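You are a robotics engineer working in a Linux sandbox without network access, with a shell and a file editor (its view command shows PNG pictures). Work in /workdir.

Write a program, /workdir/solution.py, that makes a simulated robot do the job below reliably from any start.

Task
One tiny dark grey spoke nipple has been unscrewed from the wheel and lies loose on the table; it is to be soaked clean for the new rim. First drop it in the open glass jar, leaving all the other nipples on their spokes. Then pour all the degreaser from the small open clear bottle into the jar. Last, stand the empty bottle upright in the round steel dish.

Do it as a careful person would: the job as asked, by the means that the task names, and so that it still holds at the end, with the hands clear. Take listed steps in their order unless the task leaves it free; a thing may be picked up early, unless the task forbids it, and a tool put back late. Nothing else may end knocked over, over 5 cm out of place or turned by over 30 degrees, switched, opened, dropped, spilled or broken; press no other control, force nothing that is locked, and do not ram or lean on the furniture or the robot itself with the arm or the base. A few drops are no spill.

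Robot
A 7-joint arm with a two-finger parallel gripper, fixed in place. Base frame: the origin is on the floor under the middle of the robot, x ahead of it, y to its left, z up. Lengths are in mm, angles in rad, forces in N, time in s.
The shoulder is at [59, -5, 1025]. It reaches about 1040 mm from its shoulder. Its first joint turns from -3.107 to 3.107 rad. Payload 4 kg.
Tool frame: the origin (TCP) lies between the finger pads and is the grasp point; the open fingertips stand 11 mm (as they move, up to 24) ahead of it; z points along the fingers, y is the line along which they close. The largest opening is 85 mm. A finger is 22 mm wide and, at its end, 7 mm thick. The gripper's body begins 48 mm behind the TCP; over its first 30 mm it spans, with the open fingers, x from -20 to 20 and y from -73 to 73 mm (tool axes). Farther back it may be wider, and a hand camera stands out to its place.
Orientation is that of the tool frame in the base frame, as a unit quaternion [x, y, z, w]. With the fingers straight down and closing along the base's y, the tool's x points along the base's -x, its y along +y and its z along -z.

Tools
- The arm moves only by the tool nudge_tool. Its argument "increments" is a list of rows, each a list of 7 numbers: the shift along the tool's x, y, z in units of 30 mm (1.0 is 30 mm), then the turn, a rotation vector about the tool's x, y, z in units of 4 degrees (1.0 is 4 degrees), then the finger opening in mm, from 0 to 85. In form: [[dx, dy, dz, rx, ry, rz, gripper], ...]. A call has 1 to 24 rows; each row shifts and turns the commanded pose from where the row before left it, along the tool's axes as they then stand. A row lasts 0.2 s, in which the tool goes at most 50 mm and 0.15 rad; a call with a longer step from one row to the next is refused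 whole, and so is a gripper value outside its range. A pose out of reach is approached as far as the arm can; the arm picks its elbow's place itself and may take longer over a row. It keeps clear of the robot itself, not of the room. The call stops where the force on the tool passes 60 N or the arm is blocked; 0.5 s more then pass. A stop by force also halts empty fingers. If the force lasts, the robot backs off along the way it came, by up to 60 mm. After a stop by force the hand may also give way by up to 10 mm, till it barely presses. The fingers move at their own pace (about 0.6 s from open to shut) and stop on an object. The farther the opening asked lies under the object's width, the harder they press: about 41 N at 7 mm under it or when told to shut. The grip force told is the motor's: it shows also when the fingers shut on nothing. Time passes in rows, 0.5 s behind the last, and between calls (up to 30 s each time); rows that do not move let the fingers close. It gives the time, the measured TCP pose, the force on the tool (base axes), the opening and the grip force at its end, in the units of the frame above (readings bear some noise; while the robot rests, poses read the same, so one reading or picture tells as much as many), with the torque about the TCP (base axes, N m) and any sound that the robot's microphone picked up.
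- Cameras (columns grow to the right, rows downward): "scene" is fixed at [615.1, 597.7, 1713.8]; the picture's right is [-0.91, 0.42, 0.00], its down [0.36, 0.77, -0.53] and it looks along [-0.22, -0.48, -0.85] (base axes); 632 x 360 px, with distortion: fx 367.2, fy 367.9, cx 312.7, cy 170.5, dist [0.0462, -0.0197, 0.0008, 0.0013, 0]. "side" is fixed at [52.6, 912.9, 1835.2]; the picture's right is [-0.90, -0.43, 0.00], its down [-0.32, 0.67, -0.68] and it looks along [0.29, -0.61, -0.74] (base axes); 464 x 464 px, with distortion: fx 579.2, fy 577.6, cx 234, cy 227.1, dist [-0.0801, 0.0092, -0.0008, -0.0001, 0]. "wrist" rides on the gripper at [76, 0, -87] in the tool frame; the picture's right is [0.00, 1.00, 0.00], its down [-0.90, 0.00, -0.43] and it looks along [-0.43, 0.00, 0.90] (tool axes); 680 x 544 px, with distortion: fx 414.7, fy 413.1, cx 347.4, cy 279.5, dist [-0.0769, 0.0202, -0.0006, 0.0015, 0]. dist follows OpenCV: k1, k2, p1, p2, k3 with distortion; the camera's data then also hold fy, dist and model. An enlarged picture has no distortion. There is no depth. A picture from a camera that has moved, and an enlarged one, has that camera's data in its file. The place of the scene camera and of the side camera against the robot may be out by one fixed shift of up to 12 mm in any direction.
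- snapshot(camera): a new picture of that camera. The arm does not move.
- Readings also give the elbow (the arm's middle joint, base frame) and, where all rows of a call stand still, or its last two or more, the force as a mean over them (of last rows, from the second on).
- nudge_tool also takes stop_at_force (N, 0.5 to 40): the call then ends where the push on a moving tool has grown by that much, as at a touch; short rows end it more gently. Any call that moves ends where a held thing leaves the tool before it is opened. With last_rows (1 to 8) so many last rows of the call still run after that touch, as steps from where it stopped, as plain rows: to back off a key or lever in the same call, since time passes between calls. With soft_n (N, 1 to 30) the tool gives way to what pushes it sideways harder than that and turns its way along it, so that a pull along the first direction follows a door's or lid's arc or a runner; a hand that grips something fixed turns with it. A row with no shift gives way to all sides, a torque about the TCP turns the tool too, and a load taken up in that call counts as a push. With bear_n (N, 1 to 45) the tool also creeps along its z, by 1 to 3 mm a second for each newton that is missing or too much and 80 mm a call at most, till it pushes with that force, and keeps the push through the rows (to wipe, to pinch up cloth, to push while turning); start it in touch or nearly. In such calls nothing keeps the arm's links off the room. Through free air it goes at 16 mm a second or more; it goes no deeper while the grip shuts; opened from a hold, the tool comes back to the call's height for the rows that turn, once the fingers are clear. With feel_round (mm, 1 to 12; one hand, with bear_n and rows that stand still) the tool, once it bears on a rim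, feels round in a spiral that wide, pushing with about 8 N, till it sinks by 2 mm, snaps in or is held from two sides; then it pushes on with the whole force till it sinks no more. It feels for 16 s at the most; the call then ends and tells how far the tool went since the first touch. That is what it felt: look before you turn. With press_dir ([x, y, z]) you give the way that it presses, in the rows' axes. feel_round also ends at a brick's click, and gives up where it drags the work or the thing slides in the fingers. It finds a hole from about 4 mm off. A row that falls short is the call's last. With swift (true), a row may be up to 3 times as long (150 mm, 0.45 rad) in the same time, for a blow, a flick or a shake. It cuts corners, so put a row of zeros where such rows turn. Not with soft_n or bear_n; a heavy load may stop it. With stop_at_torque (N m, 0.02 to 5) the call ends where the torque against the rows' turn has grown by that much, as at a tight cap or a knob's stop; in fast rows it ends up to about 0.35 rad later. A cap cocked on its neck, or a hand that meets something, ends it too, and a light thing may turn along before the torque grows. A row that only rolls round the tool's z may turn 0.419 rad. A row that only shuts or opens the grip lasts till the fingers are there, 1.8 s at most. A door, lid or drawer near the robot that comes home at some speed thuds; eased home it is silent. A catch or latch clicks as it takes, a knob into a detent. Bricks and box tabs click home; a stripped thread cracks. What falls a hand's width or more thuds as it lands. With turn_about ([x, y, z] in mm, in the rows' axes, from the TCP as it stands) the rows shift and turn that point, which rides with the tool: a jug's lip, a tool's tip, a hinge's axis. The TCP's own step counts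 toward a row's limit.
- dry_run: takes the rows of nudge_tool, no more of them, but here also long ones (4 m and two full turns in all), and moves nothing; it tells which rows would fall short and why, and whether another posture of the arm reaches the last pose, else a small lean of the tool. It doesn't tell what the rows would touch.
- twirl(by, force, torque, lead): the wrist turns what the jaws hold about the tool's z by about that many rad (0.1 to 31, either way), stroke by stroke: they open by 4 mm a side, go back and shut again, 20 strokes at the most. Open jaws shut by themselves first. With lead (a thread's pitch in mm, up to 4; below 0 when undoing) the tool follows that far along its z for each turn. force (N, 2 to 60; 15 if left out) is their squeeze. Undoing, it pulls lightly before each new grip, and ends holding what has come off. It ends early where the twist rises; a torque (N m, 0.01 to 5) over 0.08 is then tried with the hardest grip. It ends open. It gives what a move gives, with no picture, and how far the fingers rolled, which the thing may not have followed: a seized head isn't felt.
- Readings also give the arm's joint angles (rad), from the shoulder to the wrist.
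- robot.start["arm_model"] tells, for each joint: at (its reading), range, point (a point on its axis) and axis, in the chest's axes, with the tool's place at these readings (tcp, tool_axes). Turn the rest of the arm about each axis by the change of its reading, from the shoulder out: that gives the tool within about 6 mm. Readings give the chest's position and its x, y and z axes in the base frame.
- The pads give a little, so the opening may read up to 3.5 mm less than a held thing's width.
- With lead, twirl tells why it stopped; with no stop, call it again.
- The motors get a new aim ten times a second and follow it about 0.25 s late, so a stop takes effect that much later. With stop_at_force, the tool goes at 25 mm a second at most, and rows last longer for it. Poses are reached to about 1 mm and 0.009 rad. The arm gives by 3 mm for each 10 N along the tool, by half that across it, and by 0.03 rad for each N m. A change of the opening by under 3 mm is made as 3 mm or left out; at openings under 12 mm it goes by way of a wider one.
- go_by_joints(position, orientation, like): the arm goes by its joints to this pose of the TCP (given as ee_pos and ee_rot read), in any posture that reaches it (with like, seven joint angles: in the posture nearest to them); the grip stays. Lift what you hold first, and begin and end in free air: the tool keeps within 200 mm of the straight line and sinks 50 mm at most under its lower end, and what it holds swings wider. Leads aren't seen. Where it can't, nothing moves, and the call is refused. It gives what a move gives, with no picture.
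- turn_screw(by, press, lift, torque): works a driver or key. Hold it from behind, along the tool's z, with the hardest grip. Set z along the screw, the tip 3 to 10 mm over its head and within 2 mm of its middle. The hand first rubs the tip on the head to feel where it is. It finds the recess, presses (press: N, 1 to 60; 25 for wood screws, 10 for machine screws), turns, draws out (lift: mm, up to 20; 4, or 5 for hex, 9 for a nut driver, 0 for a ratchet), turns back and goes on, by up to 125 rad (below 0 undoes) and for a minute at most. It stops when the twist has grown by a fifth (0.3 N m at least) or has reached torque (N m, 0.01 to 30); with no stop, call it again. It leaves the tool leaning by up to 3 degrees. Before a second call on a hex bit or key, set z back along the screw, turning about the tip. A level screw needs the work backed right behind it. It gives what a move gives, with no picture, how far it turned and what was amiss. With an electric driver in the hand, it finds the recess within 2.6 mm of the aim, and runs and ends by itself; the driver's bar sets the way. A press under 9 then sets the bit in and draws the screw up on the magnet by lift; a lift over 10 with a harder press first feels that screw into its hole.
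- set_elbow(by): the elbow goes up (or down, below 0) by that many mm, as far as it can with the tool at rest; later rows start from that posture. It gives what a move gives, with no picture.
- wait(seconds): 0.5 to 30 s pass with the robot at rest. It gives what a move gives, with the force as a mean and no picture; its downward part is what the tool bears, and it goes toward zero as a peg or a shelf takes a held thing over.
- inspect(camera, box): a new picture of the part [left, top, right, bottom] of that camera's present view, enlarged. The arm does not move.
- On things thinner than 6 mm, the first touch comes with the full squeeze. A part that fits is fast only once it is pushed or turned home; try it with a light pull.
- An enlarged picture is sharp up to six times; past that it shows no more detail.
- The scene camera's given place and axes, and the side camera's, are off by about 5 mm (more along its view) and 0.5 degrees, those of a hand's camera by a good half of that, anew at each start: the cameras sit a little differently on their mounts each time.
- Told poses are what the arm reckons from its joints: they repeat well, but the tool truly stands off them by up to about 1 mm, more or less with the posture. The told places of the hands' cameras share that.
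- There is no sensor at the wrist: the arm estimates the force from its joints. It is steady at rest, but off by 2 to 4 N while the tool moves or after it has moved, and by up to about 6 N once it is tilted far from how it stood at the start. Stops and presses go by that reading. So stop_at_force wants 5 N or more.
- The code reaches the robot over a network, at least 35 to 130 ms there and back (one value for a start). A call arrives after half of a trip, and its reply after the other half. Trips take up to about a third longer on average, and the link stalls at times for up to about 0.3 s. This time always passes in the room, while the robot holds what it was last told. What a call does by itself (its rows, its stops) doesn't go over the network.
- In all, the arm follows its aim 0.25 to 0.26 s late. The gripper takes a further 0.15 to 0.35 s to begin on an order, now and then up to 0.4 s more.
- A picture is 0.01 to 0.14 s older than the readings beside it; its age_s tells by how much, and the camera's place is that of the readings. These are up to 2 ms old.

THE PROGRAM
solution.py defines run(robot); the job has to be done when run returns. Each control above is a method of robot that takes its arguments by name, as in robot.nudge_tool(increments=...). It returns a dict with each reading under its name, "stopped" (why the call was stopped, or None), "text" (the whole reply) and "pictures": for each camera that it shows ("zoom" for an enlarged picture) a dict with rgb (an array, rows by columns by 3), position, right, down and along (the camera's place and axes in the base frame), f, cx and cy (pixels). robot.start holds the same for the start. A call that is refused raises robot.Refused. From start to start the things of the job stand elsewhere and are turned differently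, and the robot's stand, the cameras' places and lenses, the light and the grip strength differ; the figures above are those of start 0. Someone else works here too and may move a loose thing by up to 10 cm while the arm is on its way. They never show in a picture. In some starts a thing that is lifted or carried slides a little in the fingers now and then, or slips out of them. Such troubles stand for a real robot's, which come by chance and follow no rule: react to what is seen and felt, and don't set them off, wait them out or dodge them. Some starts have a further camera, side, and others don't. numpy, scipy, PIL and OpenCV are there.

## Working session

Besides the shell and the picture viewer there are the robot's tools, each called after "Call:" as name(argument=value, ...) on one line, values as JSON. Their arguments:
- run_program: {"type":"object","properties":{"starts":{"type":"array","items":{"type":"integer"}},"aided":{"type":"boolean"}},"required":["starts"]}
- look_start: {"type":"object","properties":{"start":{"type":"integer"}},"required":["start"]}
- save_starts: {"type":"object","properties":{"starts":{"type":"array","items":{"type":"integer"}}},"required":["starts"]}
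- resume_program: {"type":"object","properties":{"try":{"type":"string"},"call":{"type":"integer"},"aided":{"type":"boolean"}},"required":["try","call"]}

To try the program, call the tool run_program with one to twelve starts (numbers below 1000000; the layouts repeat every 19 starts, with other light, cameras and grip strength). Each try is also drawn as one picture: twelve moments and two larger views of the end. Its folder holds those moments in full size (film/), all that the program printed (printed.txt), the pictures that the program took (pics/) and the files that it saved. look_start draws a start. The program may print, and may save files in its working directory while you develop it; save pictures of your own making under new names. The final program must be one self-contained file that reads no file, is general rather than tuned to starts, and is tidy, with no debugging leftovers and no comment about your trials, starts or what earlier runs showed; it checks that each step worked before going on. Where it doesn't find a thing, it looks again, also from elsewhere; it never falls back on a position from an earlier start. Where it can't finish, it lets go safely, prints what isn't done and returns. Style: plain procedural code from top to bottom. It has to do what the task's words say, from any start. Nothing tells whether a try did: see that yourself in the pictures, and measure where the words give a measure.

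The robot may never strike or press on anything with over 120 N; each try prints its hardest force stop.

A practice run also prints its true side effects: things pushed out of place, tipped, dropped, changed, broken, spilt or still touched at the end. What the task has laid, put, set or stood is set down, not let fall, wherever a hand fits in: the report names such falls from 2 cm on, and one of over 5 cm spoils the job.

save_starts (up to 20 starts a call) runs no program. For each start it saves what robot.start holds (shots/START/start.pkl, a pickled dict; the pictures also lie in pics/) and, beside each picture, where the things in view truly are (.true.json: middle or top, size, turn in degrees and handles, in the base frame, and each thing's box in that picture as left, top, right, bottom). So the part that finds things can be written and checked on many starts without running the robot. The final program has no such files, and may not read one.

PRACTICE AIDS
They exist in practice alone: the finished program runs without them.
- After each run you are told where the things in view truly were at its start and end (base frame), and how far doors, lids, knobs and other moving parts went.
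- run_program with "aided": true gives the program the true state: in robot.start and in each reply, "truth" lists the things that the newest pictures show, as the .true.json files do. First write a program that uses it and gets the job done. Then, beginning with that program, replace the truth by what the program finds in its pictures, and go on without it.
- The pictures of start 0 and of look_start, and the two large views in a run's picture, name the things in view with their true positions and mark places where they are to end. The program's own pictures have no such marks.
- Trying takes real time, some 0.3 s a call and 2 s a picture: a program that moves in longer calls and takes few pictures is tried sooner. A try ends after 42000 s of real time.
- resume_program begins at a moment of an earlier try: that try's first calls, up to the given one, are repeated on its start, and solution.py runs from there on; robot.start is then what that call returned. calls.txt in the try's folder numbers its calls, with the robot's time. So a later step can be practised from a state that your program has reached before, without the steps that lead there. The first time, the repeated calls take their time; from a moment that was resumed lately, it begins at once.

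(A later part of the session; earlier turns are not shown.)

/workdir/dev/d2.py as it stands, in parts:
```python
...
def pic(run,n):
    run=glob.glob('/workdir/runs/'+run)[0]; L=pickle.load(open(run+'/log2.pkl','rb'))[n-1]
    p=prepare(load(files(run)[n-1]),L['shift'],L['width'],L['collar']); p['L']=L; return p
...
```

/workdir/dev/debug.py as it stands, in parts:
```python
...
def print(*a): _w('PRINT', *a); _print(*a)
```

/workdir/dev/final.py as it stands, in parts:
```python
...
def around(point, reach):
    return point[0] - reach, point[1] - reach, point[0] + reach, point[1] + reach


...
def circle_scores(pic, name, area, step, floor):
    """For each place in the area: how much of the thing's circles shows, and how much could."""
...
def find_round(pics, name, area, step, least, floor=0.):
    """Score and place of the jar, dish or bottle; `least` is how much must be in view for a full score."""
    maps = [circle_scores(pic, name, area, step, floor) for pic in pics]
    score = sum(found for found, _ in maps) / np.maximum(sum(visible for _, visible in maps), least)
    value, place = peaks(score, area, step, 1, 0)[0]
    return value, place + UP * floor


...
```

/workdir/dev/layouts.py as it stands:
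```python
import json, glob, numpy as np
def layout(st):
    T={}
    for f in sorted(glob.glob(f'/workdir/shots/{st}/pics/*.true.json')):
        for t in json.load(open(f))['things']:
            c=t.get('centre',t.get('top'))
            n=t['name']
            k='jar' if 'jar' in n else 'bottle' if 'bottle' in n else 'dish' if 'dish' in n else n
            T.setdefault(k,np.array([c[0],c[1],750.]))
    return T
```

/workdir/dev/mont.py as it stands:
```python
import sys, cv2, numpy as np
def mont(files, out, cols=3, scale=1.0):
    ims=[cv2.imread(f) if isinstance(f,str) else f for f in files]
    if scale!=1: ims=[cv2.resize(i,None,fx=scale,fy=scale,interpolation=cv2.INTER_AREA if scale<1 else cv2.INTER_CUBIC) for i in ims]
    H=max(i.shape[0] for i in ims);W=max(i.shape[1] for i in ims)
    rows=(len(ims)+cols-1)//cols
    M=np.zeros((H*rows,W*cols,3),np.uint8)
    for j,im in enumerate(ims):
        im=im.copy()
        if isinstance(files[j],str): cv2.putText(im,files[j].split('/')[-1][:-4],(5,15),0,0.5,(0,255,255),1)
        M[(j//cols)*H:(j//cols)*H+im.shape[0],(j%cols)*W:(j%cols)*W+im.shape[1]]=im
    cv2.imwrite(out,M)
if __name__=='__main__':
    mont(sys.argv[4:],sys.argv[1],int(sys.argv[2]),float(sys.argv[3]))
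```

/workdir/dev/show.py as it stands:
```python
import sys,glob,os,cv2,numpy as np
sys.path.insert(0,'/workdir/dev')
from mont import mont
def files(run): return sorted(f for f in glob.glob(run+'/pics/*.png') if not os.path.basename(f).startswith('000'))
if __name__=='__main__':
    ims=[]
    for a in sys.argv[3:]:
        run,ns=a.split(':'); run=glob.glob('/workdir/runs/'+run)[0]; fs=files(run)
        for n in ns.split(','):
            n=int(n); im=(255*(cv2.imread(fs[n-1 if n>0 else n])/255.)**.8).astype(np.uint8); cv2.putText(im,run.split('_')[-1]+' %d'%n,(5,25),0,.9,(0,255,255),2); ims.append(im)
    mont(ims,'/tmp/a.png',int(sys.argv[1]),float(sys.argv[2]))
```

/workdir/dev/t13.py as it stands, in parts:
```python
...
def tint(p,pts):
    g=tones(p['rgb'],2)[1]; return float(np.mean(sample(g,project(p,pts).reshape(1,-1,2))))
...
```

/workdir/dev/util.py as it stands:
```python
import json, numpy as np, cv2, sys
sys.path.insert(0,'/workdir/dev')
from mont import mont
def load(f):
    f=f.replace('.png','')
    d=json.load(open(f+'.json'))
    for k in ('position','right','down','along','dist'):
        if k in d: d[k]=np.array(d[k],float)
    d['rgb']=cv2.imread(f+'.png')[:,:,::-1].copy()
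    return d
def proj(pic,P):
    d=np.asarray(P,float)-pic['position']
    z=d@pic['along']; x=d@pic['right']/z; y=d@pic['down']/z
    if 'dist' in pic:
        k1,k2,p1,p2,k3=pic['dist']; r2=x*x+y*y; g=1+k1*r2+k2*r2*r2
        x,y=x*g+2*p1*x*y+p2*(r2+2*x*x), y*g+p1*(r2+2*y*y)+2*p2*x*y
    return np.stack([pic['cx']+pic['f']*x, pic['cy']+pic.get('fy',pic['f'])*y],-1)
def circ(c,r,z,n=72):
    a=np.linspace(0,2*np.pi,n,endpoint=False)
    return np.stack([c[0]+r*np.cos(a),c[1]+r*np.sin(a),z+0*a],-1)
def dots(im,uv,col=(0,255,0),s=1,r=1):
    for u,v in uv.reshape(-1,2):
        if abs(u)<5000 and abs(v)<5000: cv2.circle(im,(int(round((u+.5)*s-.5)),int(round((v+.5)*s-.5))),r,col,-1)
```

```bash
cd /workdir && grep -n "best_heading" runs/012_start20/dbg.txt; awk '/best_heading/{n++} n>=3' runs/012_start20/dbg.txt | grep -v "round" | cut -c1-170; echo; tail -n 24 runs/012_start21/dbg.txt | cut -c1-170
```

```text
24:  best_heading 79.1
45:  best_heading 25.7
77:  best_heading 67.1
111:  best_heading 67.3
170:  best_heading 6.41
178:  best_heading 6.47
186:  best_heading 6.47
194:  best_heading 6.47
  best_heading 67.1
mv [597.3,-98.1,978,67.1,22] e0.5 t75 q [-1.1,1,-0.7,1.4,-0.6,1.2,2.1] w 85.1  
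 pic 23 look
mv [597.3,-97.1,856,67.1,22] e0.8 t78 q [-0.8,1.1,-0.1,1.4,-1,1.4,2.5] w 85.1  
 pic 24 look
mv [624.6,-31.6,828,67.1,22] e0.4 t81 q [-0.7,1.1,-0.2,1.5,-1.1,1.2,2.5] w 85.1  
 pic 25 look
  fit_collar (0.958,[60,-0.4,-20.4,22.3])
grip 45 56.0
mv [624.6,-31.6,843,67.1,22] e0.7 t84 q [-0.7,1.1,-0.2,1.5,-1.1,1.2,2.5] w 56.0  
 pic 26 look
  fit_collar (0.954,[59.5,0,-18.9,23.1])
grip 85 85.1
mv [624.6,-31.6,953,67.1,22] e17.5 t88 q [-0.7,0.9,-0.2,1.5,-1.1,1.3,2.4] w 85.1 SETBACK the bottle is not in the fingers 
PRINT pour degreaser: the bottle is not in the fingers
mv [596.9,-95.7,963.6,66.9,22] e0.7 t90 q [-0.8,0.9,-0.1,1.4,-1,1.4,2.3] w 85.1  
mv [596.9,-95.7,963.6,66.9,22] e1.0 t91 q [-0.8,0.9,-0.1,1.4,-1,1.4,2.3] w 85.1  
mv [454.9,408.3,974.9,46,72] e1.4 t95 q [1.2,0.5,0.6,1.6,-0.4,0.9,0.3] w 85.1  
 pic 27 look
mv [483.3,205.2,985.9,25.9,92] e0.7 t98 q [0.9,0.5,0.8,1.5,-0.4,1.3,0.3] w 85.1  
 pic 28 look
mv [594,-30.2,1020.4,-3.2,80] e0.8 t100 q [0.5,0.5,0.9,1.4,-0.5,1.2,0.4] w 85.1  
 pic 29 look
  best_heading 67.3
mv [597.2,-96.1,978,67.3,22] e0.8 t106 q [-0.9,0.9,-0.3,1.4,-0.9,1.4,2.2] w 85.1  
 pic 30 look
mv [596.2,-93.1,856,67.3,22] e1.5 t110 q [-0.8,1.1,-0.1,1.4,-1,1.4,2.5] w 85.1  
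 pic 31 look
mv [621.3,-30.5,828,67.3,22] e1.0 t112 q [-0.7,1.1,-0.1,1.5,-1.1,1.2,2.5] w 85.1  
 pic 32 look
  fit_collar (0.958,[61.4,1.5,-16.6,20.8])
grip 45 55.7
mv [621.3,-30.5,843,67.3,22] e0.6 t115 q [-0.7,1.1,-0.2,1.5,-1.1,1.2,2.5] w 55.7  
 pic 33 look
  fit_collar (0.952,[61.3,-0.8,-15.4,22.2])
mv [621.3,-30.5,953,67.3,22] e0.9 t118 q [-0.7,0.9,-0.1,1.5,-1.1,1.3,2.4] w 55.7  
 pic 34 look
  fit_collar (0.934,[61.2,-0.7,-15.4,22.3])
mv [628.4,83.7,1035.4,85.9,50.3] e0.8 t121 q [-0.2,0.7,-0,1.2,-0.7,1.4,1.8] w 55.7  
 pic 35 look
  fit_collar (0.847,[61.2,-0.7,-15.6,22.4])
mv [451.2,99.5,954.9,116.2,67.4] e1.5 t125 q [-0.1,0.4,-0.1,1.7,-0.3,1.2,2.2] w 55.7  
 pic 36 look
  fit_collar (0.787,[60.6,-0.4,-14.2,22.5])
mv [522.6,133.5,898.5,116.1,67.5] e1.1 t130 q [0,0.6,-0.1,1.5,-0.3,1.1,2.1] w 55.7  
 pic 37 look
  fit_collar (0.754,[61.2,-0.8,-16.2,21.2])
  bottle_tint -0.0502
mv [525.3,126.8,888,116.1,81.2] e0.8 t134 q [0.2,0.6,0,1.6,-0.2,1,2] w 55.7  
 pic 38 look
  fit_collar (0.727,[60.7,-0.9,-14.8,22.9])
mv [526.8,124.1,895.2,116.1,97.9] e0.9 t140 q [0.4,0.5,0.1,1.6,0.1,0.9,1.7] w 55.7  
 pic 39 look
  fit_collar (0.73,[60.8,-1,-15.2,22.5])
mv [525.7,126.5,901.3,116.1,112.5] e0.6 t145 q [0.7,0.6,0.3,1.7,0.3,0.9,1.4] w 55.7  
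 pic 40 look
  fit_collar (0.653,[60.8,-0.8,-14.1,25.7])
mv [519.6,138.5,911.6,116.1,130.7] e0.9 t151 q [1,0.7,0.4,1.7,0.5,1,1.1] w 55.7  
 pic 41 look
  fit_collar (0.705,[60.3,-0.6,-13.2,23.8])
mv [512.1,153.4,923,116.1,143.8] e0.7 t156 q [1.1,0.8,0.5,1.6,0.6,1.2,1] w 55.7  
mv [503.6,170.8,935.3,116.1,158.8] e1.2 t161 q [1.3,1,0.6,1.5,0.7,1.3,0.9] w 55.7  
mv [522.2,132.8,900.6,116.1,68.8] e0.9 t170 q [0,0.6,-0.1,1.5,-0.3,1.1,2.1] w 55.7  
 pic 42 look
  fit_collar (0.681,[61,-0.8,-15.7,21.4])
  bottle_tint -0.0758
mv [521.3,133.4,954.1,116.4,66.4] e1.1 t173 q [-0,0.6,-0.1,1.4,-0.3,1.3,2.1] w 55.7  
mv [350.7,263.6,1035.3,106.3,49.4] e0.6 t175 q [0,0.2,-0.2,1.9,-0.7,1.2,2] w 55.7  
 pic 43 look
  fit_collar (0.786,[61,-0.4,-15.2,22.6])
  best_heading 6.41
mv [477.4,446.8,967.3,6.4,22.6] e37.8 t183 q [2,0.8,1.2,2.2,-3.1,0.3,2.2] w 55.7 SETBACK the arm did not get there (out of reach) 
PRINT stand bottle in dish: the arm did not get there (out of reach)
mv [349.6,269.8,1035.4,106.4,50.6] e1.9 t188 q [1,0.3,1,1.9,-0.9,1.4,2.2] w 54.7  
 pic 44 look
  fit_collar (0.79,[60,0.1,-17.1,21.6])
  best_heading 6.47
mv [479.6,447.6,967.4,6.5,21.6] e38.0 t194 q [2,0.8,1.2,2.2,-3,0.3,2.2] w 54.4 SETBACK the arm did not get there (out of reach) 
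PRINT stand bottle in dish: the arm did not get there (out of reach)
mv [349.1,264.2,1035.3,106.5,49.6] e0.8 t199 q [1,0.3,1.1,1.9,-0.9,1.4,2.2] w 54.4  
 pic 45 look
  fit_collar (0.815,[54.4,0.6,-17.1,23.2])
  best_heading 6.47
mv [480,448.2,972.8,6.5,23.2] e43.7 t206 q [2,0.8,1.3,2.2,-2.8,0.4,2] w 54.4 SETBACK the arm did not get there (out of reach) 
PRINT stand bottle in dish: the arm did not get there (out of reach)
mv [348.6,272.6,1035.5,106.5,51.2] e0.9 t211 q [1.1,0.3,1.1,1.9,-0.9,1.4,2.2] w 54.4  
 pic 46 look
  fit_collar (0.865,[46.4,0.4,-18.1,28.1])
  best_heading 6.47
mv [479.9,448,980,6.5,28.1] e0.7 t221 q [1.9,1.7,2.1,1.9,-1.6,1.1,0] w 54.4  
 pic 47 look
  fit_collar (0.967,[47.4,-0,-20.1,24.3])
mv [484.6,448.1,898,6.5,24.3] e0.8 t225 q [1.9,2,2.1,1.9,-1.8,1.1,-0.1] w 54.4  
 pic 48 look
  fit_collar (0.972,[47.4,-0,-20,24.3])
mv [484.5,448.1,845.1,6.5,24.3] e7.7 t230 q [1.9,2.2,2.2,1.9,-1.8,1.1,-0.2] w 54.4 True [2,1.4,1.6]
 pic 49 look
  fit_collar (0.968,[47.3,-0,-20,24.4])
grip 85 85.1
mv [416,440,883,6.7,23.8] e68.9 t233 q [1.9,2.2,2.2,1.9,-1.8,1.1,-0.2] w 85.1 SETBACK the arm did not get there (out of reach) 
PRINT stand bottle in dish: the arm did not get there (out of reach)
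mv [410.3,439.3,885.2,6.7,23.8] e67.3 t234 q [1.9,2.2,2.2,1.9,-1.8,1.2,-0.2] w 85.1 SETBACK the arm did not get there (out of reach) 
PRINT stand bottle in dish: the arm did not get there (out of reach)
mv [403.6,438.3,888.9,6.7,24] e72.6 t235 q [1.9,2.2,2.2,1.9,-1.8,1.2,-0.2] w 85.1 SETBACK the arm did not get there (out of reach) 
PRINT stand bottle in dish: the arm did not get there (out of reach)
mv [401.3,438.4,889.5,6.9,23.8] e70.4 t236 q [1.9,2.2,2.3,1.9,-1.8,1.2,-0.2] w 85.1 SETBACK the arm did not get there (out of reach) 
PRINT stand bottle in dish: the arm did not get there (out of reach)
mv [397.2,438.1,891.8,6.7,24] e73.5 t237 q [1.9,2.2,2.3,1.9,-1.8,1.2,-0.2] w 85.1 SETBACK the arm did not get there (out of reach) 
PRINT give up: the arm did not get there (out of reach)
mv [395.6,437.6,891.8,6.7,23.8] e75.1 t238 q [1.9,2.2,2.3,1.9,-1.8,1.2,-0.2] w 85.1 SETBACK the arm did not get there (out of reach) 
PRINT give up: the arm did not get there (out of reach)
PRINT Not done: stand the bottle in the dish

 pic 36 look
  fit_collar (0.793,[57.7,0.5,-16.4,25.2])
  round dish (0.553,[522.5,515,750])
  round jar (0.0175,[402.2,280.2,750])
  best_heading 98.1
mv [523.4,505.3,970.3,98.1,25.2] e1.0 t144 q [0.1,0.9,-0.6,1.4,-1,0.8,2] w 54.8  
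 pic 37 look
  fit_collar (0.867,[58.1,0.4,-16.8,25.7])
mv [523.6,504.9,889.8,98.1,25.7] e1.5 t148 q [0.4,1,-0,1.5,-1.4,1,2.3] w 54.8  
 pic 38 look
  fit_collar (0.894,[58.2,0.3,-16.8,25.5])
mv [523.6,505.2,836.8,98.1,25.5] e10.0 t153 q [0.4,1.1,-0.1,1.5,-1.5,1,2.4] w 53.2 True [-4.2,-1.3,-0.8]
 pic 39 look
  fit_collar (0.446,[64.9,-1.2,-16.5,23])
grip 85 85.2
mv [532.9,438.2,878.9,98,25.6] e0.7 t157 q [0.3,1,-0,1.5,-1.4,1.1,2.4] w 85.2  
mv [532.9,438.2,955,98,25.6] e0.7 t159 q [0.3,0.8,-0,1.5,-1.3,1.1,2.3] w 85.2  
mv [491.6,480.2,1028.9,48.1,72] e0.6 t162 q [1.3,0.7,0.9,1.1,-0.7,1.2,0.4] w 85.2  
 pic 40 look
  round bottle (0.899,[525.7,492,764])
  round bottle (0.707,[525.7,491,750])
  round dish (0.571,[522.5,516,750])
  round jar (0.0175,[509.2,285.2,750])
PRINT Done: the nipple soaks in the jar and the empty bottle stands in the dish.
```

View /workdir/runs/012_start20/film.png

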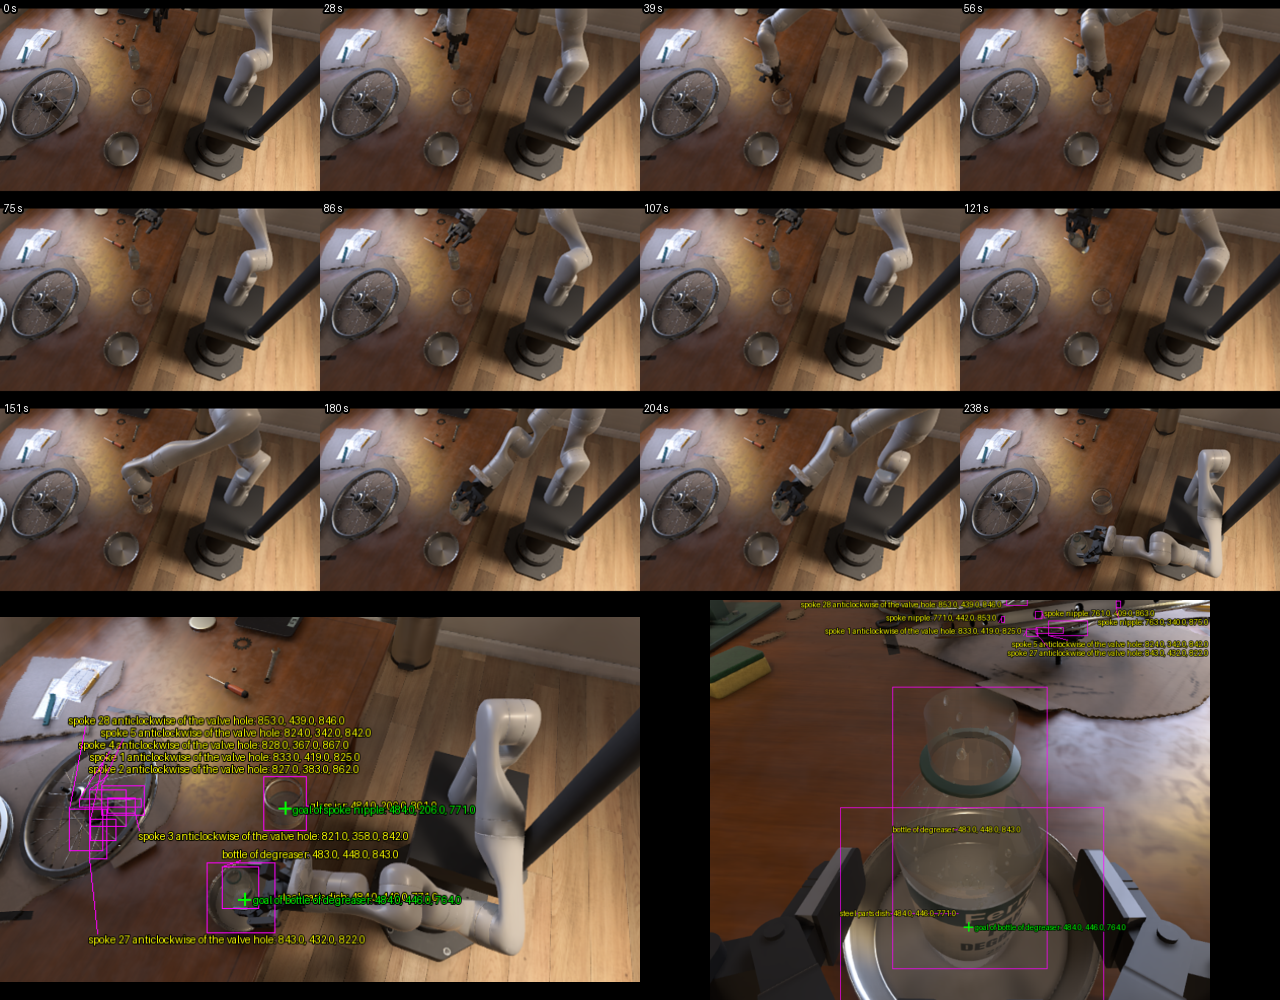

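```bash
cd /workdir && python3 dev/show.py 3 0.62 '012_start21:38,39,40' '012_start19:38,39,40'; for s in 19 22 24 25 27 29; do echo == $s; tail -n 17 runs/012_start$s/dbg.txt | grep -v "round [jd]\|pic\|PRINT" | cut -c1-150; done
```

```text
== 19
  fit_collar (0.898,[58.6,0.2,-15.4,24])
mv [517.1,409.5,889.6,87.5,24] e0.9 t149 q [0.2,0.9,-0.1,1.8,-1.6,1,2.6] w 55.1  
  fit_collar (0.906,[58.7,0.2,-15.6,23.6])
mv [517.1,410,836.5,87.5,23.6] e6.9 t154 q [0.2,1,-0.1,1.8,-1.7,1,2.8] w 55.4 True [-2,-2.7,-2.4]
  fit_collar (0.902,[58.6,0.1,-15.4,24.2])
grip 85 85.3
mv [513.1,341.1,873.6,87.4,23.5] e1.0 t158 q [0.1,0.9,-0.1,1.9,-1.5,1.1,2.7] w 85.3  
mv [513.1,341.1,955,87.4,23.5] e0.5 t160 q [0.1,0.7,-0.1,1.9,-1.5,1.1,2.5] w 85.3  
mv [482.3,389.1,1028.9,42.7,72] e1.1 t164 q [1.3,0.5,0.9,1.4,-0.5,1.1,0.4] w 85.3  
  round bottle (0.883,[515.6,410.8,764])
  round bottle (0.698,[515.6,410.8,750])
== 22
  fit_collar (0.93,[46.9,-0,-25,28.2])
mv [465.3,508.6,896.4,101.5,28.2] e0.3 t154 q [0.3,0.9,-0.4,1.6,-1.2,0.8,2.3] w 53.6  
  fit_collar (0.936,[47.2,-0,-25.6,27.1])
mv [465,510,842.8,101.5,27.1] e7.9 t159 q [0.2,1,-0.4,1.6,-1.3,0.8,2.5] w 53.6 True [0.1,-2.7,2.3]
  fit_collar (0.927,[47.3,-0,-25.6,26.9])
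grip 85 85.3
mv [478.4,444.3,884.7,101.4,27] e0.8 t163 q [0.1,0.9,-0.4,1.6,-1.2,0.9,2.4] w 85.3  
mv [478.4,444.3,955,101.4,27] e0.1 t165 q [0.1,0.8,-0.4,1.6,-1.1,0.9,2.2] w 85.3  
mv [436.5,471.3,1028.9,51.4,72] e0.3 t168 q [1.3,0.6,0.7,1.3,-0.5,1.1,0.3] w 85.3  
  round bottle (0.862,[466.5,501.9,764])
  round bottle (0.669,[466.5,501.9,750])
== 24
  fit_collar (0.895,[60.3,0.4,-16.9,22.8])
mv [478.3,412.4,887.4,95.2,22.8] e1.1 t160 q [0.2,0.9,-0.1,1.8,-1.5,1,2.7] w 55.5  
  fit_collar (0.886,[60.3,0.4,-16.9,23])
mv [478.3,412.3,834.4,95.2,23] e8.6 t166 q [0.2,1,-0.1,1.8,-1.5,1,2.7] w 55.5 True [4.3,-2.3,3.6]
  fit_collar (0.894,[60.4,0.3,-17.2,22.4])
grip 85 85.1
mv [484.1,343,872.3,95.2,23] e0.5 t170 q [0.1,0.9,-0.1,1.8,-1.4,1.1,2.7] w 85.1  
mv [484.1,343,955,95.2,23] e0.4 t171 q [0.1,0.7,-0.1,1.8,-1.3,1.2,2.5] w 85.1  
mv [439.8,380.4,1036.3,45,80] e1.0 t175 q [1.3,0.5,0.8,1.4,-0.4,1.3,0.3] w 85.1  
  round bottle (0.867,[477.1,413.8,764])
  round bottle (0.697,[476.1,412.8,750])
== 25
  fit_collar (0.9,[55.4,0,-16.5,23])
mv [521,631.1,892,99.2,23] e0.6 t150 q [0.5,1.1,-0.2,1.2,-1.4,0.9,2.2] w 53.6  
  fit_collar (0.908,[55.6,-0,-16.9,22.8])
mv [521,631.7,838.7,99.2,22.8] e7.5 t156 q [0.5,1.2,-0.2,1.1,-1.4,0.9,2.2] w 53.6 True [-0.9,2.6,0.1]
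  fit_collar (0.919,[55.6,0,-16.9,22.8])
grip 85 85.2
mv [531.6,563.8,875.3,99.3,22.7] e1.0 t159 q [0.4,1.1,-0.2,1.3,-1.4,1,2.3] w 85.2  
mv [531.6,563.8,955,99.3,22.7] e1.2 t160 q [0.4,1,-0.2,1.3,-1.3,1,2.1] w 85.2  
mv [477.8,580.1,1016.2,54.2,60] e0.7 t164 q [1.4,0.8,0.9,1.2,-0.8,1,0.5] w 85.2  
  round bottle (0.838,[520.5,632.4,764])
  round bottle (0.713,[522.5,634.4,750])
== 27
  fit_collar (0.891,[58.4,0.1,-17.9,22.9])
mv [528,548.5,888.7,99.9,22.9] e1.0 t150 q [0.4,1.1,-0.1,1.3,-1.4,1,2.3] w 55.3  
  fit_collar (0.906,[58.5,0.2,-18.1,22.6])
mv [527.8,549,835.5,99.9,22.6] e8.2 t155 q [0.4,1.1,-0.2,1.3,-1.4,1,2.4] w 55.3 True [0.3,0,1.7]
  fit_collar (0.918,[58.6,0,-18.3,22.7])
grip 85 85.1
mv [539.8,481.5,872.5,99.8,22.6] e0.6 t159 q [0.3,1.1,-0.1,1.4,-1.4,1.1,2.4] w 85.1  
mv [539.8,481.5,955,99.8,22.6] e0.7 t160 q [0.3,0.9,-0.1,1.4,-1.3,1.1,2.2] w 85.1  
mv [501,524.1,1023.3,49.9,64] e1.0 t163 q [1.3,0.7,0.9,1.2,-0.7,1,0.5] w 85.1  
  round bottle (0.864,[530.5,551.5,764])
  round bottle (0.637,[530.5,551.5,750])
== 29
  fit_collar (0.918,[60.5,-0,-18,22.7])
mv [551.3,447,886.7,92.7,22.7] e0.5 t149 q [0.1,1,-0.3,1.5,-1.3,0.9,2.4] w 56.4  
  fit_collar (0.916,[60.5,0.1,-17.6,22.6])
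mv [551.3,446.8,833.9,92.7,22.6] e8.8 t154 q [0.1,1.1,-0.3,1.5,-1.4,0.9,2.5] w 56.4 True [2.7,1.1,4.4]
  fit_collar (0.919,[60.5,0.1,-17.5,22.8])
grip 85 85.3
mv [553.6,378,871.2,92.3,22.6] e0.6 t157 q [-0,1,-0.3,1.6,-1.3,1,2.5] w 85.3  
mv [553.6,378,955,92.3,22.6] e0.5 t159 q [0,0.8,-0.3,1.6,-1.2,1,2.3] w 85.3  
mv [516.1,422.4,1028.9,42.8,72] e0.0 t162 q [1.2,0.6,0.8,1.2,-0.5,1.1,0.3] w 85.3  
  round bottle (0.858,[550.4,451.1,764])
  round bottle (0.605,[551.4,451.1,750])
```

View /tmp/a.png

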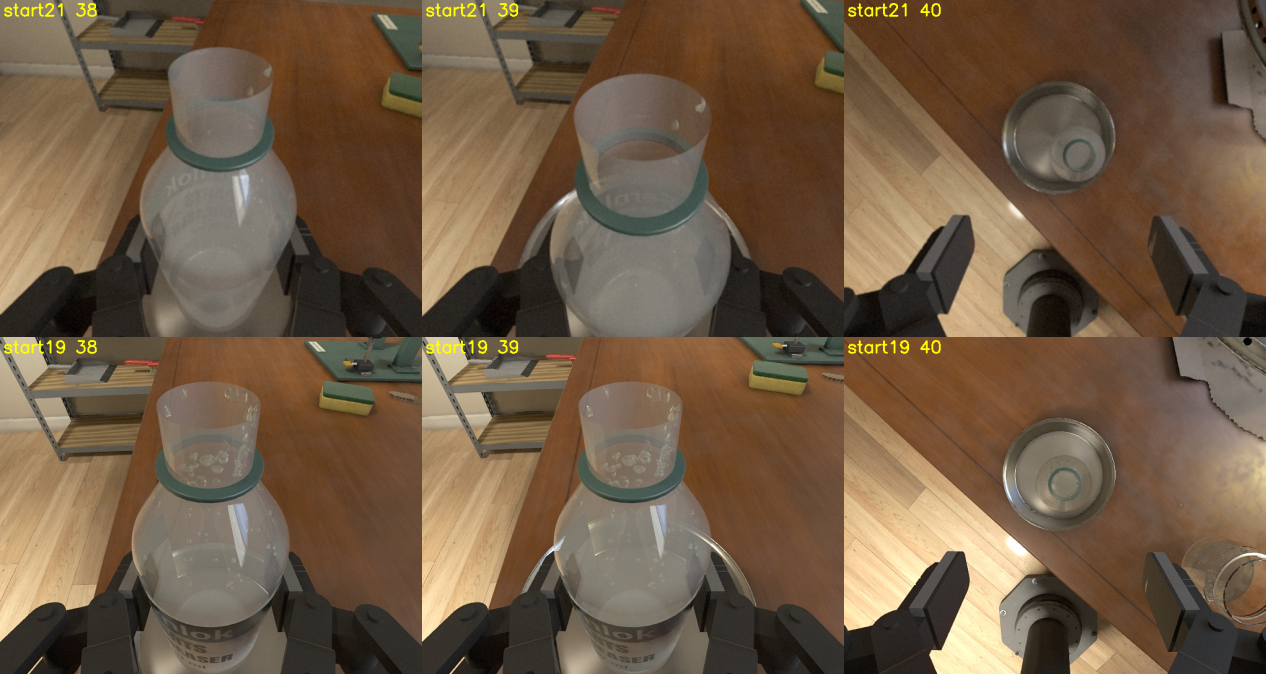

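```bash
cd /workdir && cat > dev/summ.py <<'EOF'
import sys,glob,re,numpy as np
for run in sorted(glob.glob('/workdir/runs/'+sys.argv[1])):
    L=open(run+'/dbg.txt').read().splitlines()
    col=[];tint=[];jar=[];nip=[];t=0;last=None;sl=[]
    for l in L:
        m=re.search(r' t(\d+) q',l)
        if m: t=int(m.group(1))
        m=re.match(r'\s+fit_collar \(([-\d.e]+),\[(.*)\]\)',l)
        if m:
            c=np.array(eval(m.group(2))); col.append(float(m.group(1)))
            if last is not None and (np.linalg.norm((c-last)[:3])>4.5 or abs(c[3]-last[3])>6): sl.append('t%d %.2f %s'%(t,col[-1],np.round(c-last).astype(int)))
            last=c
        m=re.match(r'\s+bottle_tint (.*)',l)
        if m: tint.append(float(m.group(1)))
        m=re.match(r'\s+find_nipple \(([-\d.e]+),',l)
        if m: nip.append(round(float(m.group(1)),2))
    print(run.split('/')[-1],'t',t,'collar min %.2f'%min(col or [0]),'tint',[round(b-a,3) for a,b in zip(tint,tint[1:])],'nip',nip,'slides',sl)
    for l in L:
        if l.startswith('PRINT') and 'Done' not in l: print('    ',l)
EOF
python3 dev/summ.py '01[12]_*'; awk '/best_heading/{n++} n<3' runs/012_start24/dbg.txt | grep -v "round\|pic" | cut -c1-150 | head -30;  awk '/best_heading/{n++} n==2' runs/012_start29/dbg.txt | grep -v "round\|pic" | cut -c1-150 | head -30
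```

```text
011_start4 t 162 collar min 0.66 tint [-0.059] nip [0.65, 0.6, 0.61, 0.57, 0.45] slides []
011_start7 t 160 collar min 0.72 tint [-0.049] nip [0.55, 0.54, 0.57, 0.53, 0.58] slides ['t79 0.94 [-1 -1  4  2]']
011_start9 t 161 collar min 0.66 tint [-0.056] nip [0.64, 0.59, 0.64, 0.51, 0.56] slides []
012_start19 t 164 collar min 0.70 tint [-0.058] nip [0.72, 0.58, 0.58, 0.53, 0.36] slides []
012_start20 t 238 collar min 0.65 tint [-0.026] nip [0.72, 0.59, 0.57, 0.43, 0.66] slides ['t199 0.81 [-6  0  0  2]', 't211 0.86 [-8  0 -1  5]']
     PRINT pour degreaser: the bottle is not in the fingers
     PRINT stand bottle in dish: the arm did not get there (out of reach)
     PRINT stand bottle in dish: the arm did not get there (out of reach)
     PRINT stand bottle in dish: the arm did not get there (out of reach)
     PRINT stand bottle in dish: the arm did not get there (out of reach)
     PRINT stand bottle in dish: the arm did not get there (out of reach)
     PRINT stand bottle in dish: the arm did not get there (out of reach)
     PRINT stand bottle in dish: the arm did not get there (out of reach)
     PRINT give up: the arm did not get there (out of reach)
     PRINT give up: the arm did not get there (out of reach)
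     PRINT Not done: stand the bottle in the dish
012_start21 t 162 collar min 0.45 tint [-0.021] nip [0.56, 0.48, 0.45, 0.37, 0.5] slides ['t153 0.45 [ 7 -2  0 -2]']
012_start22 t 168 collar min 0.75 tint [-0.059] nip [0.61, 0.6, 0.59, 0.46, 0.34] slides ['t146 0.89 [-12   0  -8   4]']
012_start24 t 175 collar min 0.71 tint [-0.067] nip [0.53, 0.44, 0.44, 0.38, 0.41] slides []
012_start25 t 164 collar min 0.68 tint [-0.085] nip [0.66, 0.58, 0.56, 0.47, 0.61] slides ['t146 0.90 [-5  0 -1  0]']
012_start27 t 163 collar min 0.68 tint [-0.043] nip [0.62, 0.65, 0.57, 0.51, 0.67] slides []
012_start29 t 162 collar min 0.68 tint [-0.048] nip [0.62, 0.63, 0.58, 0.5, 0.47, 0.68] slides []
mv [429.4,472.8,1085,52,79] e0.6 t10 q [1.1,0.6,0.4,1,-0.2,1.4,0.1] w 85.1  
  camera_shift (0.819,[1.5,-3.5,-1.4])
mv [524.3,313.1,1085,34,79] e1.2 t13 q [0.9,0.5,0.5,1.2,-0.3,1.4,0.2] w 85.1  
mv [578.4,110.2,1085,12,79] e0.9 t15 q [0.6,0.4,0.6,1.3,-0.3,1.3,0.2] w 85.1  
mv [581.9,-92,1085,-10,79] e0.8 t17 q [0.3,0.4,0.8,1.3,-0.3,1.3,0.3] w 85.1  
mv [534.9,-296.8,1085,-32,79] e0.9 t20 q [-0.1,0.5,0.8,1.2,-0.4,1.4,0.3] w 85.1  
  find_specks ([397,131,750],[779,171,750],[344,-252,750],[666,-223,750])
mv [440.5,147.9,975.4,21.2,96] e1.6 t29 q [0.8,0.4,0.5,1.6,-0.2,1.3,0.2] w 85.1  
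  find_nipple (0.526,[396,131,750],None)
  best_heading 136
mv [396,131,955,136.3,90] e1.1 t35 q [0.5,0.2,0.2,1.9,-0,1,2.1] w 24.3  
  find_nipple (0.441,[397.8,131.4,750],None)
mv [397.5,131.6,810,136.3,90] e1.0 t39 q [0.5,0.5,0.1,2.1,-0.1,0.5,2.1] w 24.3  
  find_nipple (0.439,[397.4,132.6,750],None)
mv [397.2,132.6,778,136.3,90] e1.2 t42 q [0.4,0.6,0.1,2.1,-0.1,0.4,2.1] w 24.3  [-0.7,0,0.1]
  find_nipple (0.376,[397.4,132.8,750],None)
grip 0 5.7
mv [397.2,131.8,800,136.3,90] e0.7 t45 q [0.4,0.5,0.1,2.1,-0.1,0.5,2.1] w 5.7  
mv [397.1,132.2,955,136.3,90] e0.5 t48 q [0.5,0.2,0.1,1.9,-0,1,2] w 5.7  
mv [492,99.2,994.1,12.9,96] e1.0 t55 q [0.6,0.5,0.6,1.5,-0.2,1.4,0.2] w 5.7  
  best_heading 13.1
mv [507.2,103.8,895,13.1,90] e1.1 t58 q [0.6,0.6,0.6,1.7,-0.4,1,0.3] w 5.7  
mv [507.2,103.8,853,13.1,90] e0.4 t60 q [0.6,0.6,0.5,1.8,-0.4,0.9,0.4] w 5.7  
grip 20 20.1
mv [506.9,103.8,928.2,13.1,89.9] e0.4 t63 q [0.6,0.5,0.6,1.7,-0.3,1.1,0.3] w 20.1  
mv [506.9,103.8,955,13.1,89.9] e0.4 t64 q [0.6,0.5,0.6,1.6,-0.3,1.1,0.3] w 20.1  
mv [504.8,103.2,985.9,13.1,92] e0.6 t65 q [0.6,0.5,0.6,1.5,-0.3,1.3,0.3] w 20.1  
mv [504.8,103.2,985.9,13.1,92] e0.4 t67 q [0.6,0.5,0.6,1.5,-0.3,1.3,0.3] w 20.1  
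  find_nipple (0.414,[491.2,98.3,750],270)
mv [445.6,386.8,974.9,45.1,72] e1.6 t71 q [1.1,0.4,0.4,1.6,-0.2,0.8,0.2] w 20.1  
  best_heading 10.3
mv [502.5,80.2,895,10.3,90] e1.4 t52 q [0.5,0.5,0.5,1.7,-0.3,1,0.3] w 5.7  
mv [502.5,81.2,853,10.3,90] e1.0 t54 q [0.5,0.6,0.5,1.8,-0.3,0.8,0.3] w 5.7  
grip 20 20.0
mv [503.3,81.9,928,10.2,90.1] e1.0 t57 q [0.5,0.5,0.5,1.7,-0.3,1,0.2] w 20.0  
mv [503.3,81.9,955,10.2,90.1] e0.8 t58 q [0.5,0.4,0.5,1.6,-0.2,1.1,0.2] w 20.0  
mv [487.1,78.4,994.1,10.4,96] e1.1 t60 q [0.5,0.4,0.5,1.5,-0.2,1.3,0.2] w 20.0  
mv [487.1,77.4,994.1,10.3,96] e0.7 t61 q [0.5,0.4,0.5,1.5,-0.2,1.4,0.2] w 20.0  
  find_nipple (0.678,[503.7,81.2,750],None)
mv [514.3,420.7,974.9,42.8,72] e1.5 t65 q [0.9,0.6,0.3,1.3,-0.2,0.9,0.2] w 20.0  
mv [487.1,77.4,994.1,10.3,96] e2.0 t68 q [0.5,0.4,0.5,1.5,-0.2,1.3,0.2] w 20.0  
mv [493.5,-99,1032.1,-12.9,96] e1.9 t71 q [0.2,0.5,0.7,1.4,-0.3,1.5,0.2] w 85.3  
```

```bash
cd /workdir && ls runs/012_start20 | head; ls runs/012_start20/film | head -20; cat runs/012_start20/calls.txt | cut -c1-220 | sed -n 44,58p; for r in runs/012_*; do echo $r $(grep -m1 -A0 "find_nipple" $r/dbg.txt) $(grep "round bottle (0.[89]" $r/dbg.txt | sed -n '1p;3p'); done; cat dev/kin.py | head -70
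```

```text
calls.txt
dbg.txt
film
film.png
log2.pkl
pics
printed.txt
solution.py
00_0s.png
01_28s.png
02_39s.png
03_56s.png
04_75s.png
05_86s.png
06_107s.png
07_121s.png
08_151s.png
09_180s.png
10_204s.png
11_238s.png
44 63.7 s snapshot
45 66.2 s nudge_tool
46 66.3 s snapshot
47 69.0 s nudge_tool
48 69.2 s snapshot
49 70.3 s set_elbow
50 74.6 s nudge_tool
51 76.5 s set_elbow
52 76.6 s snapshot
53 78.5 s nudge_tool
54 78.6 s snapshot
55 80.7 s nudge_tool
56 80.8 s snapshot
57 82.5 s nudge_tool
58 83.9 s nudge_tool
runs/012_start19 find_nipple (0.717,[628.4,245.6,750],None) round bottle (0.849,[515,-186,750]) round bottle (0.817,[517,-185,750])
runs/012_start20 find_nipple (0.718,[581,83.8,750],None) round bottle (0.9,[625.5,-31,750]) round bottle (0.813,[626.5,-27,750])
runs/012_start21 find_nipple (0.564,[458.6,372.4,750],None) round bottle (0.842,[466.2,-217.5,750]) round bottle (0.899,[525.7,492,764])
runs/012_start22 find_nipple (0.608,[419.6,117.8,750],None) round bottle (0.896,[642.5,-285.2,750]) round bottle (0.803,[643.5,-284.2,750])
runs/012_start24 find_nipple (0.526,[396,131,750],None) round bottle (0.869,[631,-160,750]) round bottle (0.867,[477.1,413.8,764])
runs/012_start25 find_nipple (0.664,[593.4,20.8,750],None) round bottle (0.823,[432.2,-224,750]) round bottle (0.814,[432.2,-225,750])
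runs/012_start27 find_nipple (0.625,[488.2,220.4,750],None) round bottle (0.908,[450,-265.5,750]) round bottle (0.864,[530.5,551.5,764])
runs/012_start29 find_nipple (0.625,[422.6,180.8,750],None) round bottle (0.821,[509.8,-102.5,750]) round bottle (0.858,[550.4,451.1,764])
import pickle, numpy as np, re, sys
sys.path.insert(0,'/workdir/dev')
from motion import *
np.set_printoptions(suppress=True,precision=2,linewidth=170)
st=pickle.load(open('/workdir/shots/1/start.pkl','rb')); M=st['arm_model']; CH=np.array(st['chest position'])
AT=np.array(M['at']);PT=np.array(M['point']);AX=np.array(M['axis']);AX/=np.linalg.norm(AX,axis=1)[:,None];RG=np.array(M['range'])
def rod(a,t):
    K=np.array([[0,-a[2],a[1]],[a[2],0,-a[0]],[-a[1],a[0],0]]); return np.eye(3)+np.sin(t)*K+(1-np.cos(t))*K@K
def fk(q):
    R=np.eye(3);t=np.zeros(3);P=[];A=[]
    for i in range(7):
        P.append(R@PT[i]+t);A.append(R@AX[i])
        r=rod(AX[i],q[i]-AT[i]); t=t+R@(PT[i]-r@PT[i]); R=R@r
    p=R@np.array(M['tcp'])+t; P=np.array(P);A=np.array(A)
    return p+CH,R@np.array(M['tool_axes']).T,np.vstack([np.cross(A,p-P).T/1000,A.T]),P+CH
def step(q,pose,W=np.ones(7),k=0,q0=None):
    R1=axes(pose[3],pose[4])
    for it in range(3):
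        p,R,J,_=fk(q); E=R1@R.T; e=np.r_[(pose[:3]-p)/1000,np.array([E[2,1]-E[1,2],E[0,2]-E[2,0],E[1,0]-E[0,1]])/2]
        Jp=(J*W).T@np.linalg.inv((J*W)@J.T+1e-6*np.eye(6)); q=q+Jp@e
        if k and it==0: q=q+(np.eye(7)-Jp@J)@(k*(q0-q))
    return q
def track(q,a,b,n=20,**kw):
    for s in np.linspace(0,1,n+1)[1:]: q=step(q,a+(b-a)*s,**kw)
    return q
if __name__=='__main__':
    L=[];prev=None
    for l in open(sys.argv[1]+'/printed.txt'):
        m=re.match(r'  mv (\[.*?\]) .* q (\[.*?\])',l)
        if m:
            cur=(np.array(eval(m[1])),np.array(eval(m[2])))
            if prev is not None and 'out of' not in l: L.append((prev,cur))
            prev=cur
        m=re.match(r'  elbow \[.*?\] \[.*?\] (\[.*?\])',l)
        if m and prev is not None: prev=(prev[0],np.array(eval(m[1])))
    for (a,qa),(b,qb) in L:
        q=track(qa,a,b)
        if abs(qb-qa).max()>.15: print(qb-qa,'  err',q-qb)
```

```bash
cd /workdir && python3 dev/show.py 4 0.5 '012_start19:27,30,35,37' '012_start21:27,30,35,37'; python3 -c "
import sys; sys.path.insert(0,'dev')
import kin; print(kin.RG)"
```

```text
[[-3.05  3.05]
 [-2.2   2.2 ]
 [-3.05  3.05]
 [ 0.03  2.53]
 [-3.05  3.05]
 [-2.04  2.04]
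 [-3.05  3.05]]
```

View /tmp/a.png

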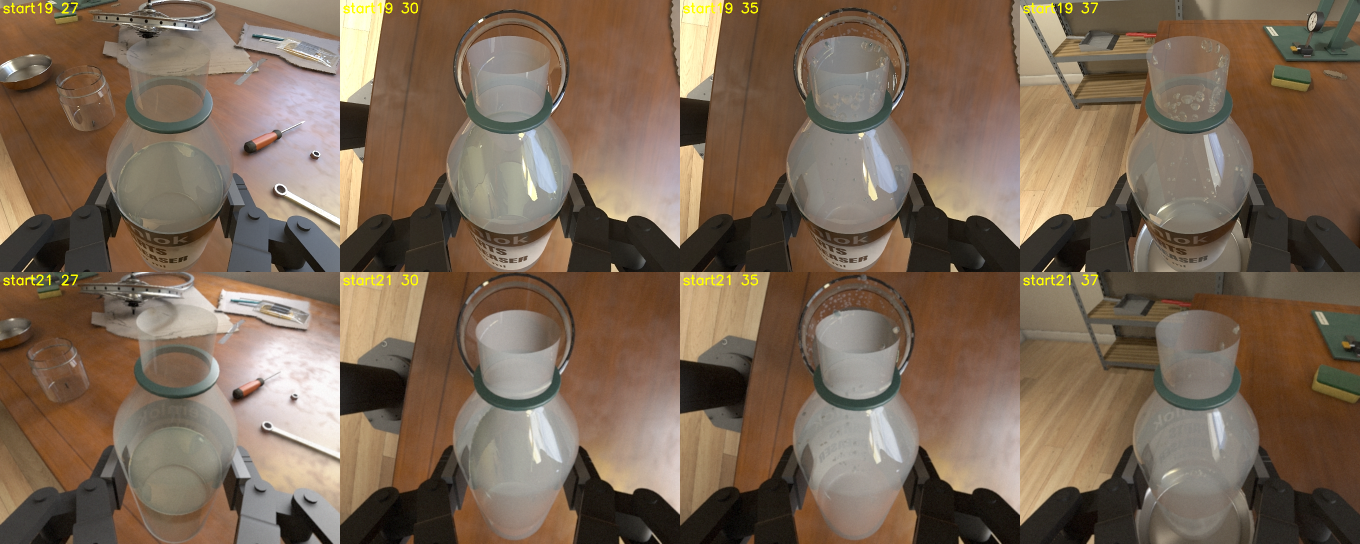

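```bash
cd /workdir && cat dev/d2.py; cat > /tmp/t2.py <<'EOF'
import sys,glob,pickle,re,numpy as np
sys.path.insert(0,'/workdir/dev')
import final as F, d2
from layouts import layout
np.set_printoptions(suppress=True,precision=2,linewidth=170)
for run in sorted(glob.glob('/workdir/runs/01[12]_*')):
    st=int(run.split('start')[1])
    if st==20: continue
    T=layout(st%19); n=len(pickle.load(open(run+'/log2.pkl','rb')))
    out=[]
    for k in (n-3,n-2,n-1):
        p=d2.pic(run,k)
        f,v=F.circle_scores(p,'dish',F.around(T['dish'],.5),1.,0)
        s,pl=F.find_round([p],'dish',F.around(T['dish'],60),1.,.15)
        out.append('vis %.2f true %.2f best %.2f %s'%(v[0,0],f[0,0]/max(v[0,0],.01),s,np.round(pl-T['dish'])[:2]))
    print(st,' | '.join(out))
EOF
python3 /tmp/t2.py
```

```text
import sys,glob,pickle,time; sys.path.insert(0,'/workdir/dev')
import final as F
from final import *
from util import load,dots,mont
from show import files
np.set_printoptions(suppress=True,precision=2,linewidth=170)
def pic(run,n):
    run=glob.glob('/workdir/runs/'+run)[0]; L=pickle.load(open(run+'/log2.pkl','rb'))[n-1]
    p=prepare(load(files(run)[n-1]),L['shift'],L['width'],L['collar']); p['L']=L; return p
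def big(p,pts,s=4,pad=25):
    px=project(p,np.vstack(pts)); im=cv2.resize((255*(p['rgb']/255)**.7).astype(np.uint8)[:,:,::-1].copy(),None,fx=s,fy=s,interpolation=cv2.INTER_CUBIC)
    for q,c in zip(pts,[(0,255,0),(255,0,0),(0,0,255),(255,255,0),(0,255,255),(255,0,255)]*3): dots(im,project(p,q),c,s,1)
    a=np.maximum(px.min(0)-pad,0).astype(int)*s; b=(px.max(0)+pad).astype(int)*s
    return im[a[1]:b[1],a[0]:b[0]]Traceback (most recent call last):
  File "/tmp/t2.py", line 12, in <module>
    p=d2.pic(run,k)
  File "/workdir/dev/d2.py", line 8, in pic
    run=glob.glob('/workdir/runs/'+run)[0]; L=pickle.load(open(run+'/log2.pkl','rb'))[n-1]
        ~~~~~~~~~~~~~~~~~~~~~~~~~~~~~~~^^^
IndexError: list index out of range
```

```bash
cd /workdir && sed -i "s/p=d2.pic(run,k)/p=d2.pic(run.split('\/')[-1],k)/" /tmp/t2.py && python3 /tmp/t2.py
```

```text
4 vis 0.01 true 0.46 best 0.06 [-14.   9.] | vis 0.00 true 0.00 best 0.05 [-58.  59.] | vis 0.00 true 0.00 best 0.14 [-29.  49.]
7 vis 0.01 true 0.02 best 0.08 [-16.  59.] | vis -0.00 true 0.00 best 0.10 [-51.  51.] | vis 0.00 true 0.00 best 0.10 [-24.  27.]
9 vis 0.02 true 0.14 best 0.14 [26. 58.] | vis -0.00 true -0.00 best 0.01 [42. 44.] | vis 0.00 true 0.00 best 0.05 [-29.  59.]
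19 vis 0.02 true 0.27 best 0.10 [-7. 59.] | vis 0.00 true 0.00 best 0.09 [ 0. 54.] | vis 0.00 true 0.00 best 0.19 [-19.  58.]
21 vis 0.02 true 0.35 best 0.08 [ 1. -7.] | vis 0.00 true 0.00 best 0.14 [-23.  59.] | vis 0.00 true 0.03 best 0.19 [-18.  49.]
22 vis 0.00 true -0.00 best 0.00 [-60.  57.] | vis -0.00 true 0.00 best 0.07 [-33.  57.] | vis -0.00 true -0.00 best 0.13 [-37.  58.]
24 vis 0.02 true -0.04 best 0.14 [-7. 58.] | vis 0.00 true -0.00 best 0.17 [-33.  59.] | vis 0.00 true 0.00 best 0.19 [-27.  39.]
25 vis 0.02 true -0.32 best 0.20 [-16.  57.] | vis 0.00 true -0.00 best 0.06 [-40.  59.] | vis -0.00 true 0.00 best 0.20 [-19.  48.]
27 vis 0.00 true 0.12 best 0.02 [-18.  20.] | vis 0.00 true -0.00 best 0.07 [-49.  59.] | vis -0.00 true -0.00 best 0.21 [-25.  59.]
29 vis 0.02 true 0.32 best 0.07 [ 0. -5.] | vis 0.00 true 0.00 best 0.11 [-46.  59.] | vis 0.00 true 0.00 best 0.25 [-5. 59.]
```

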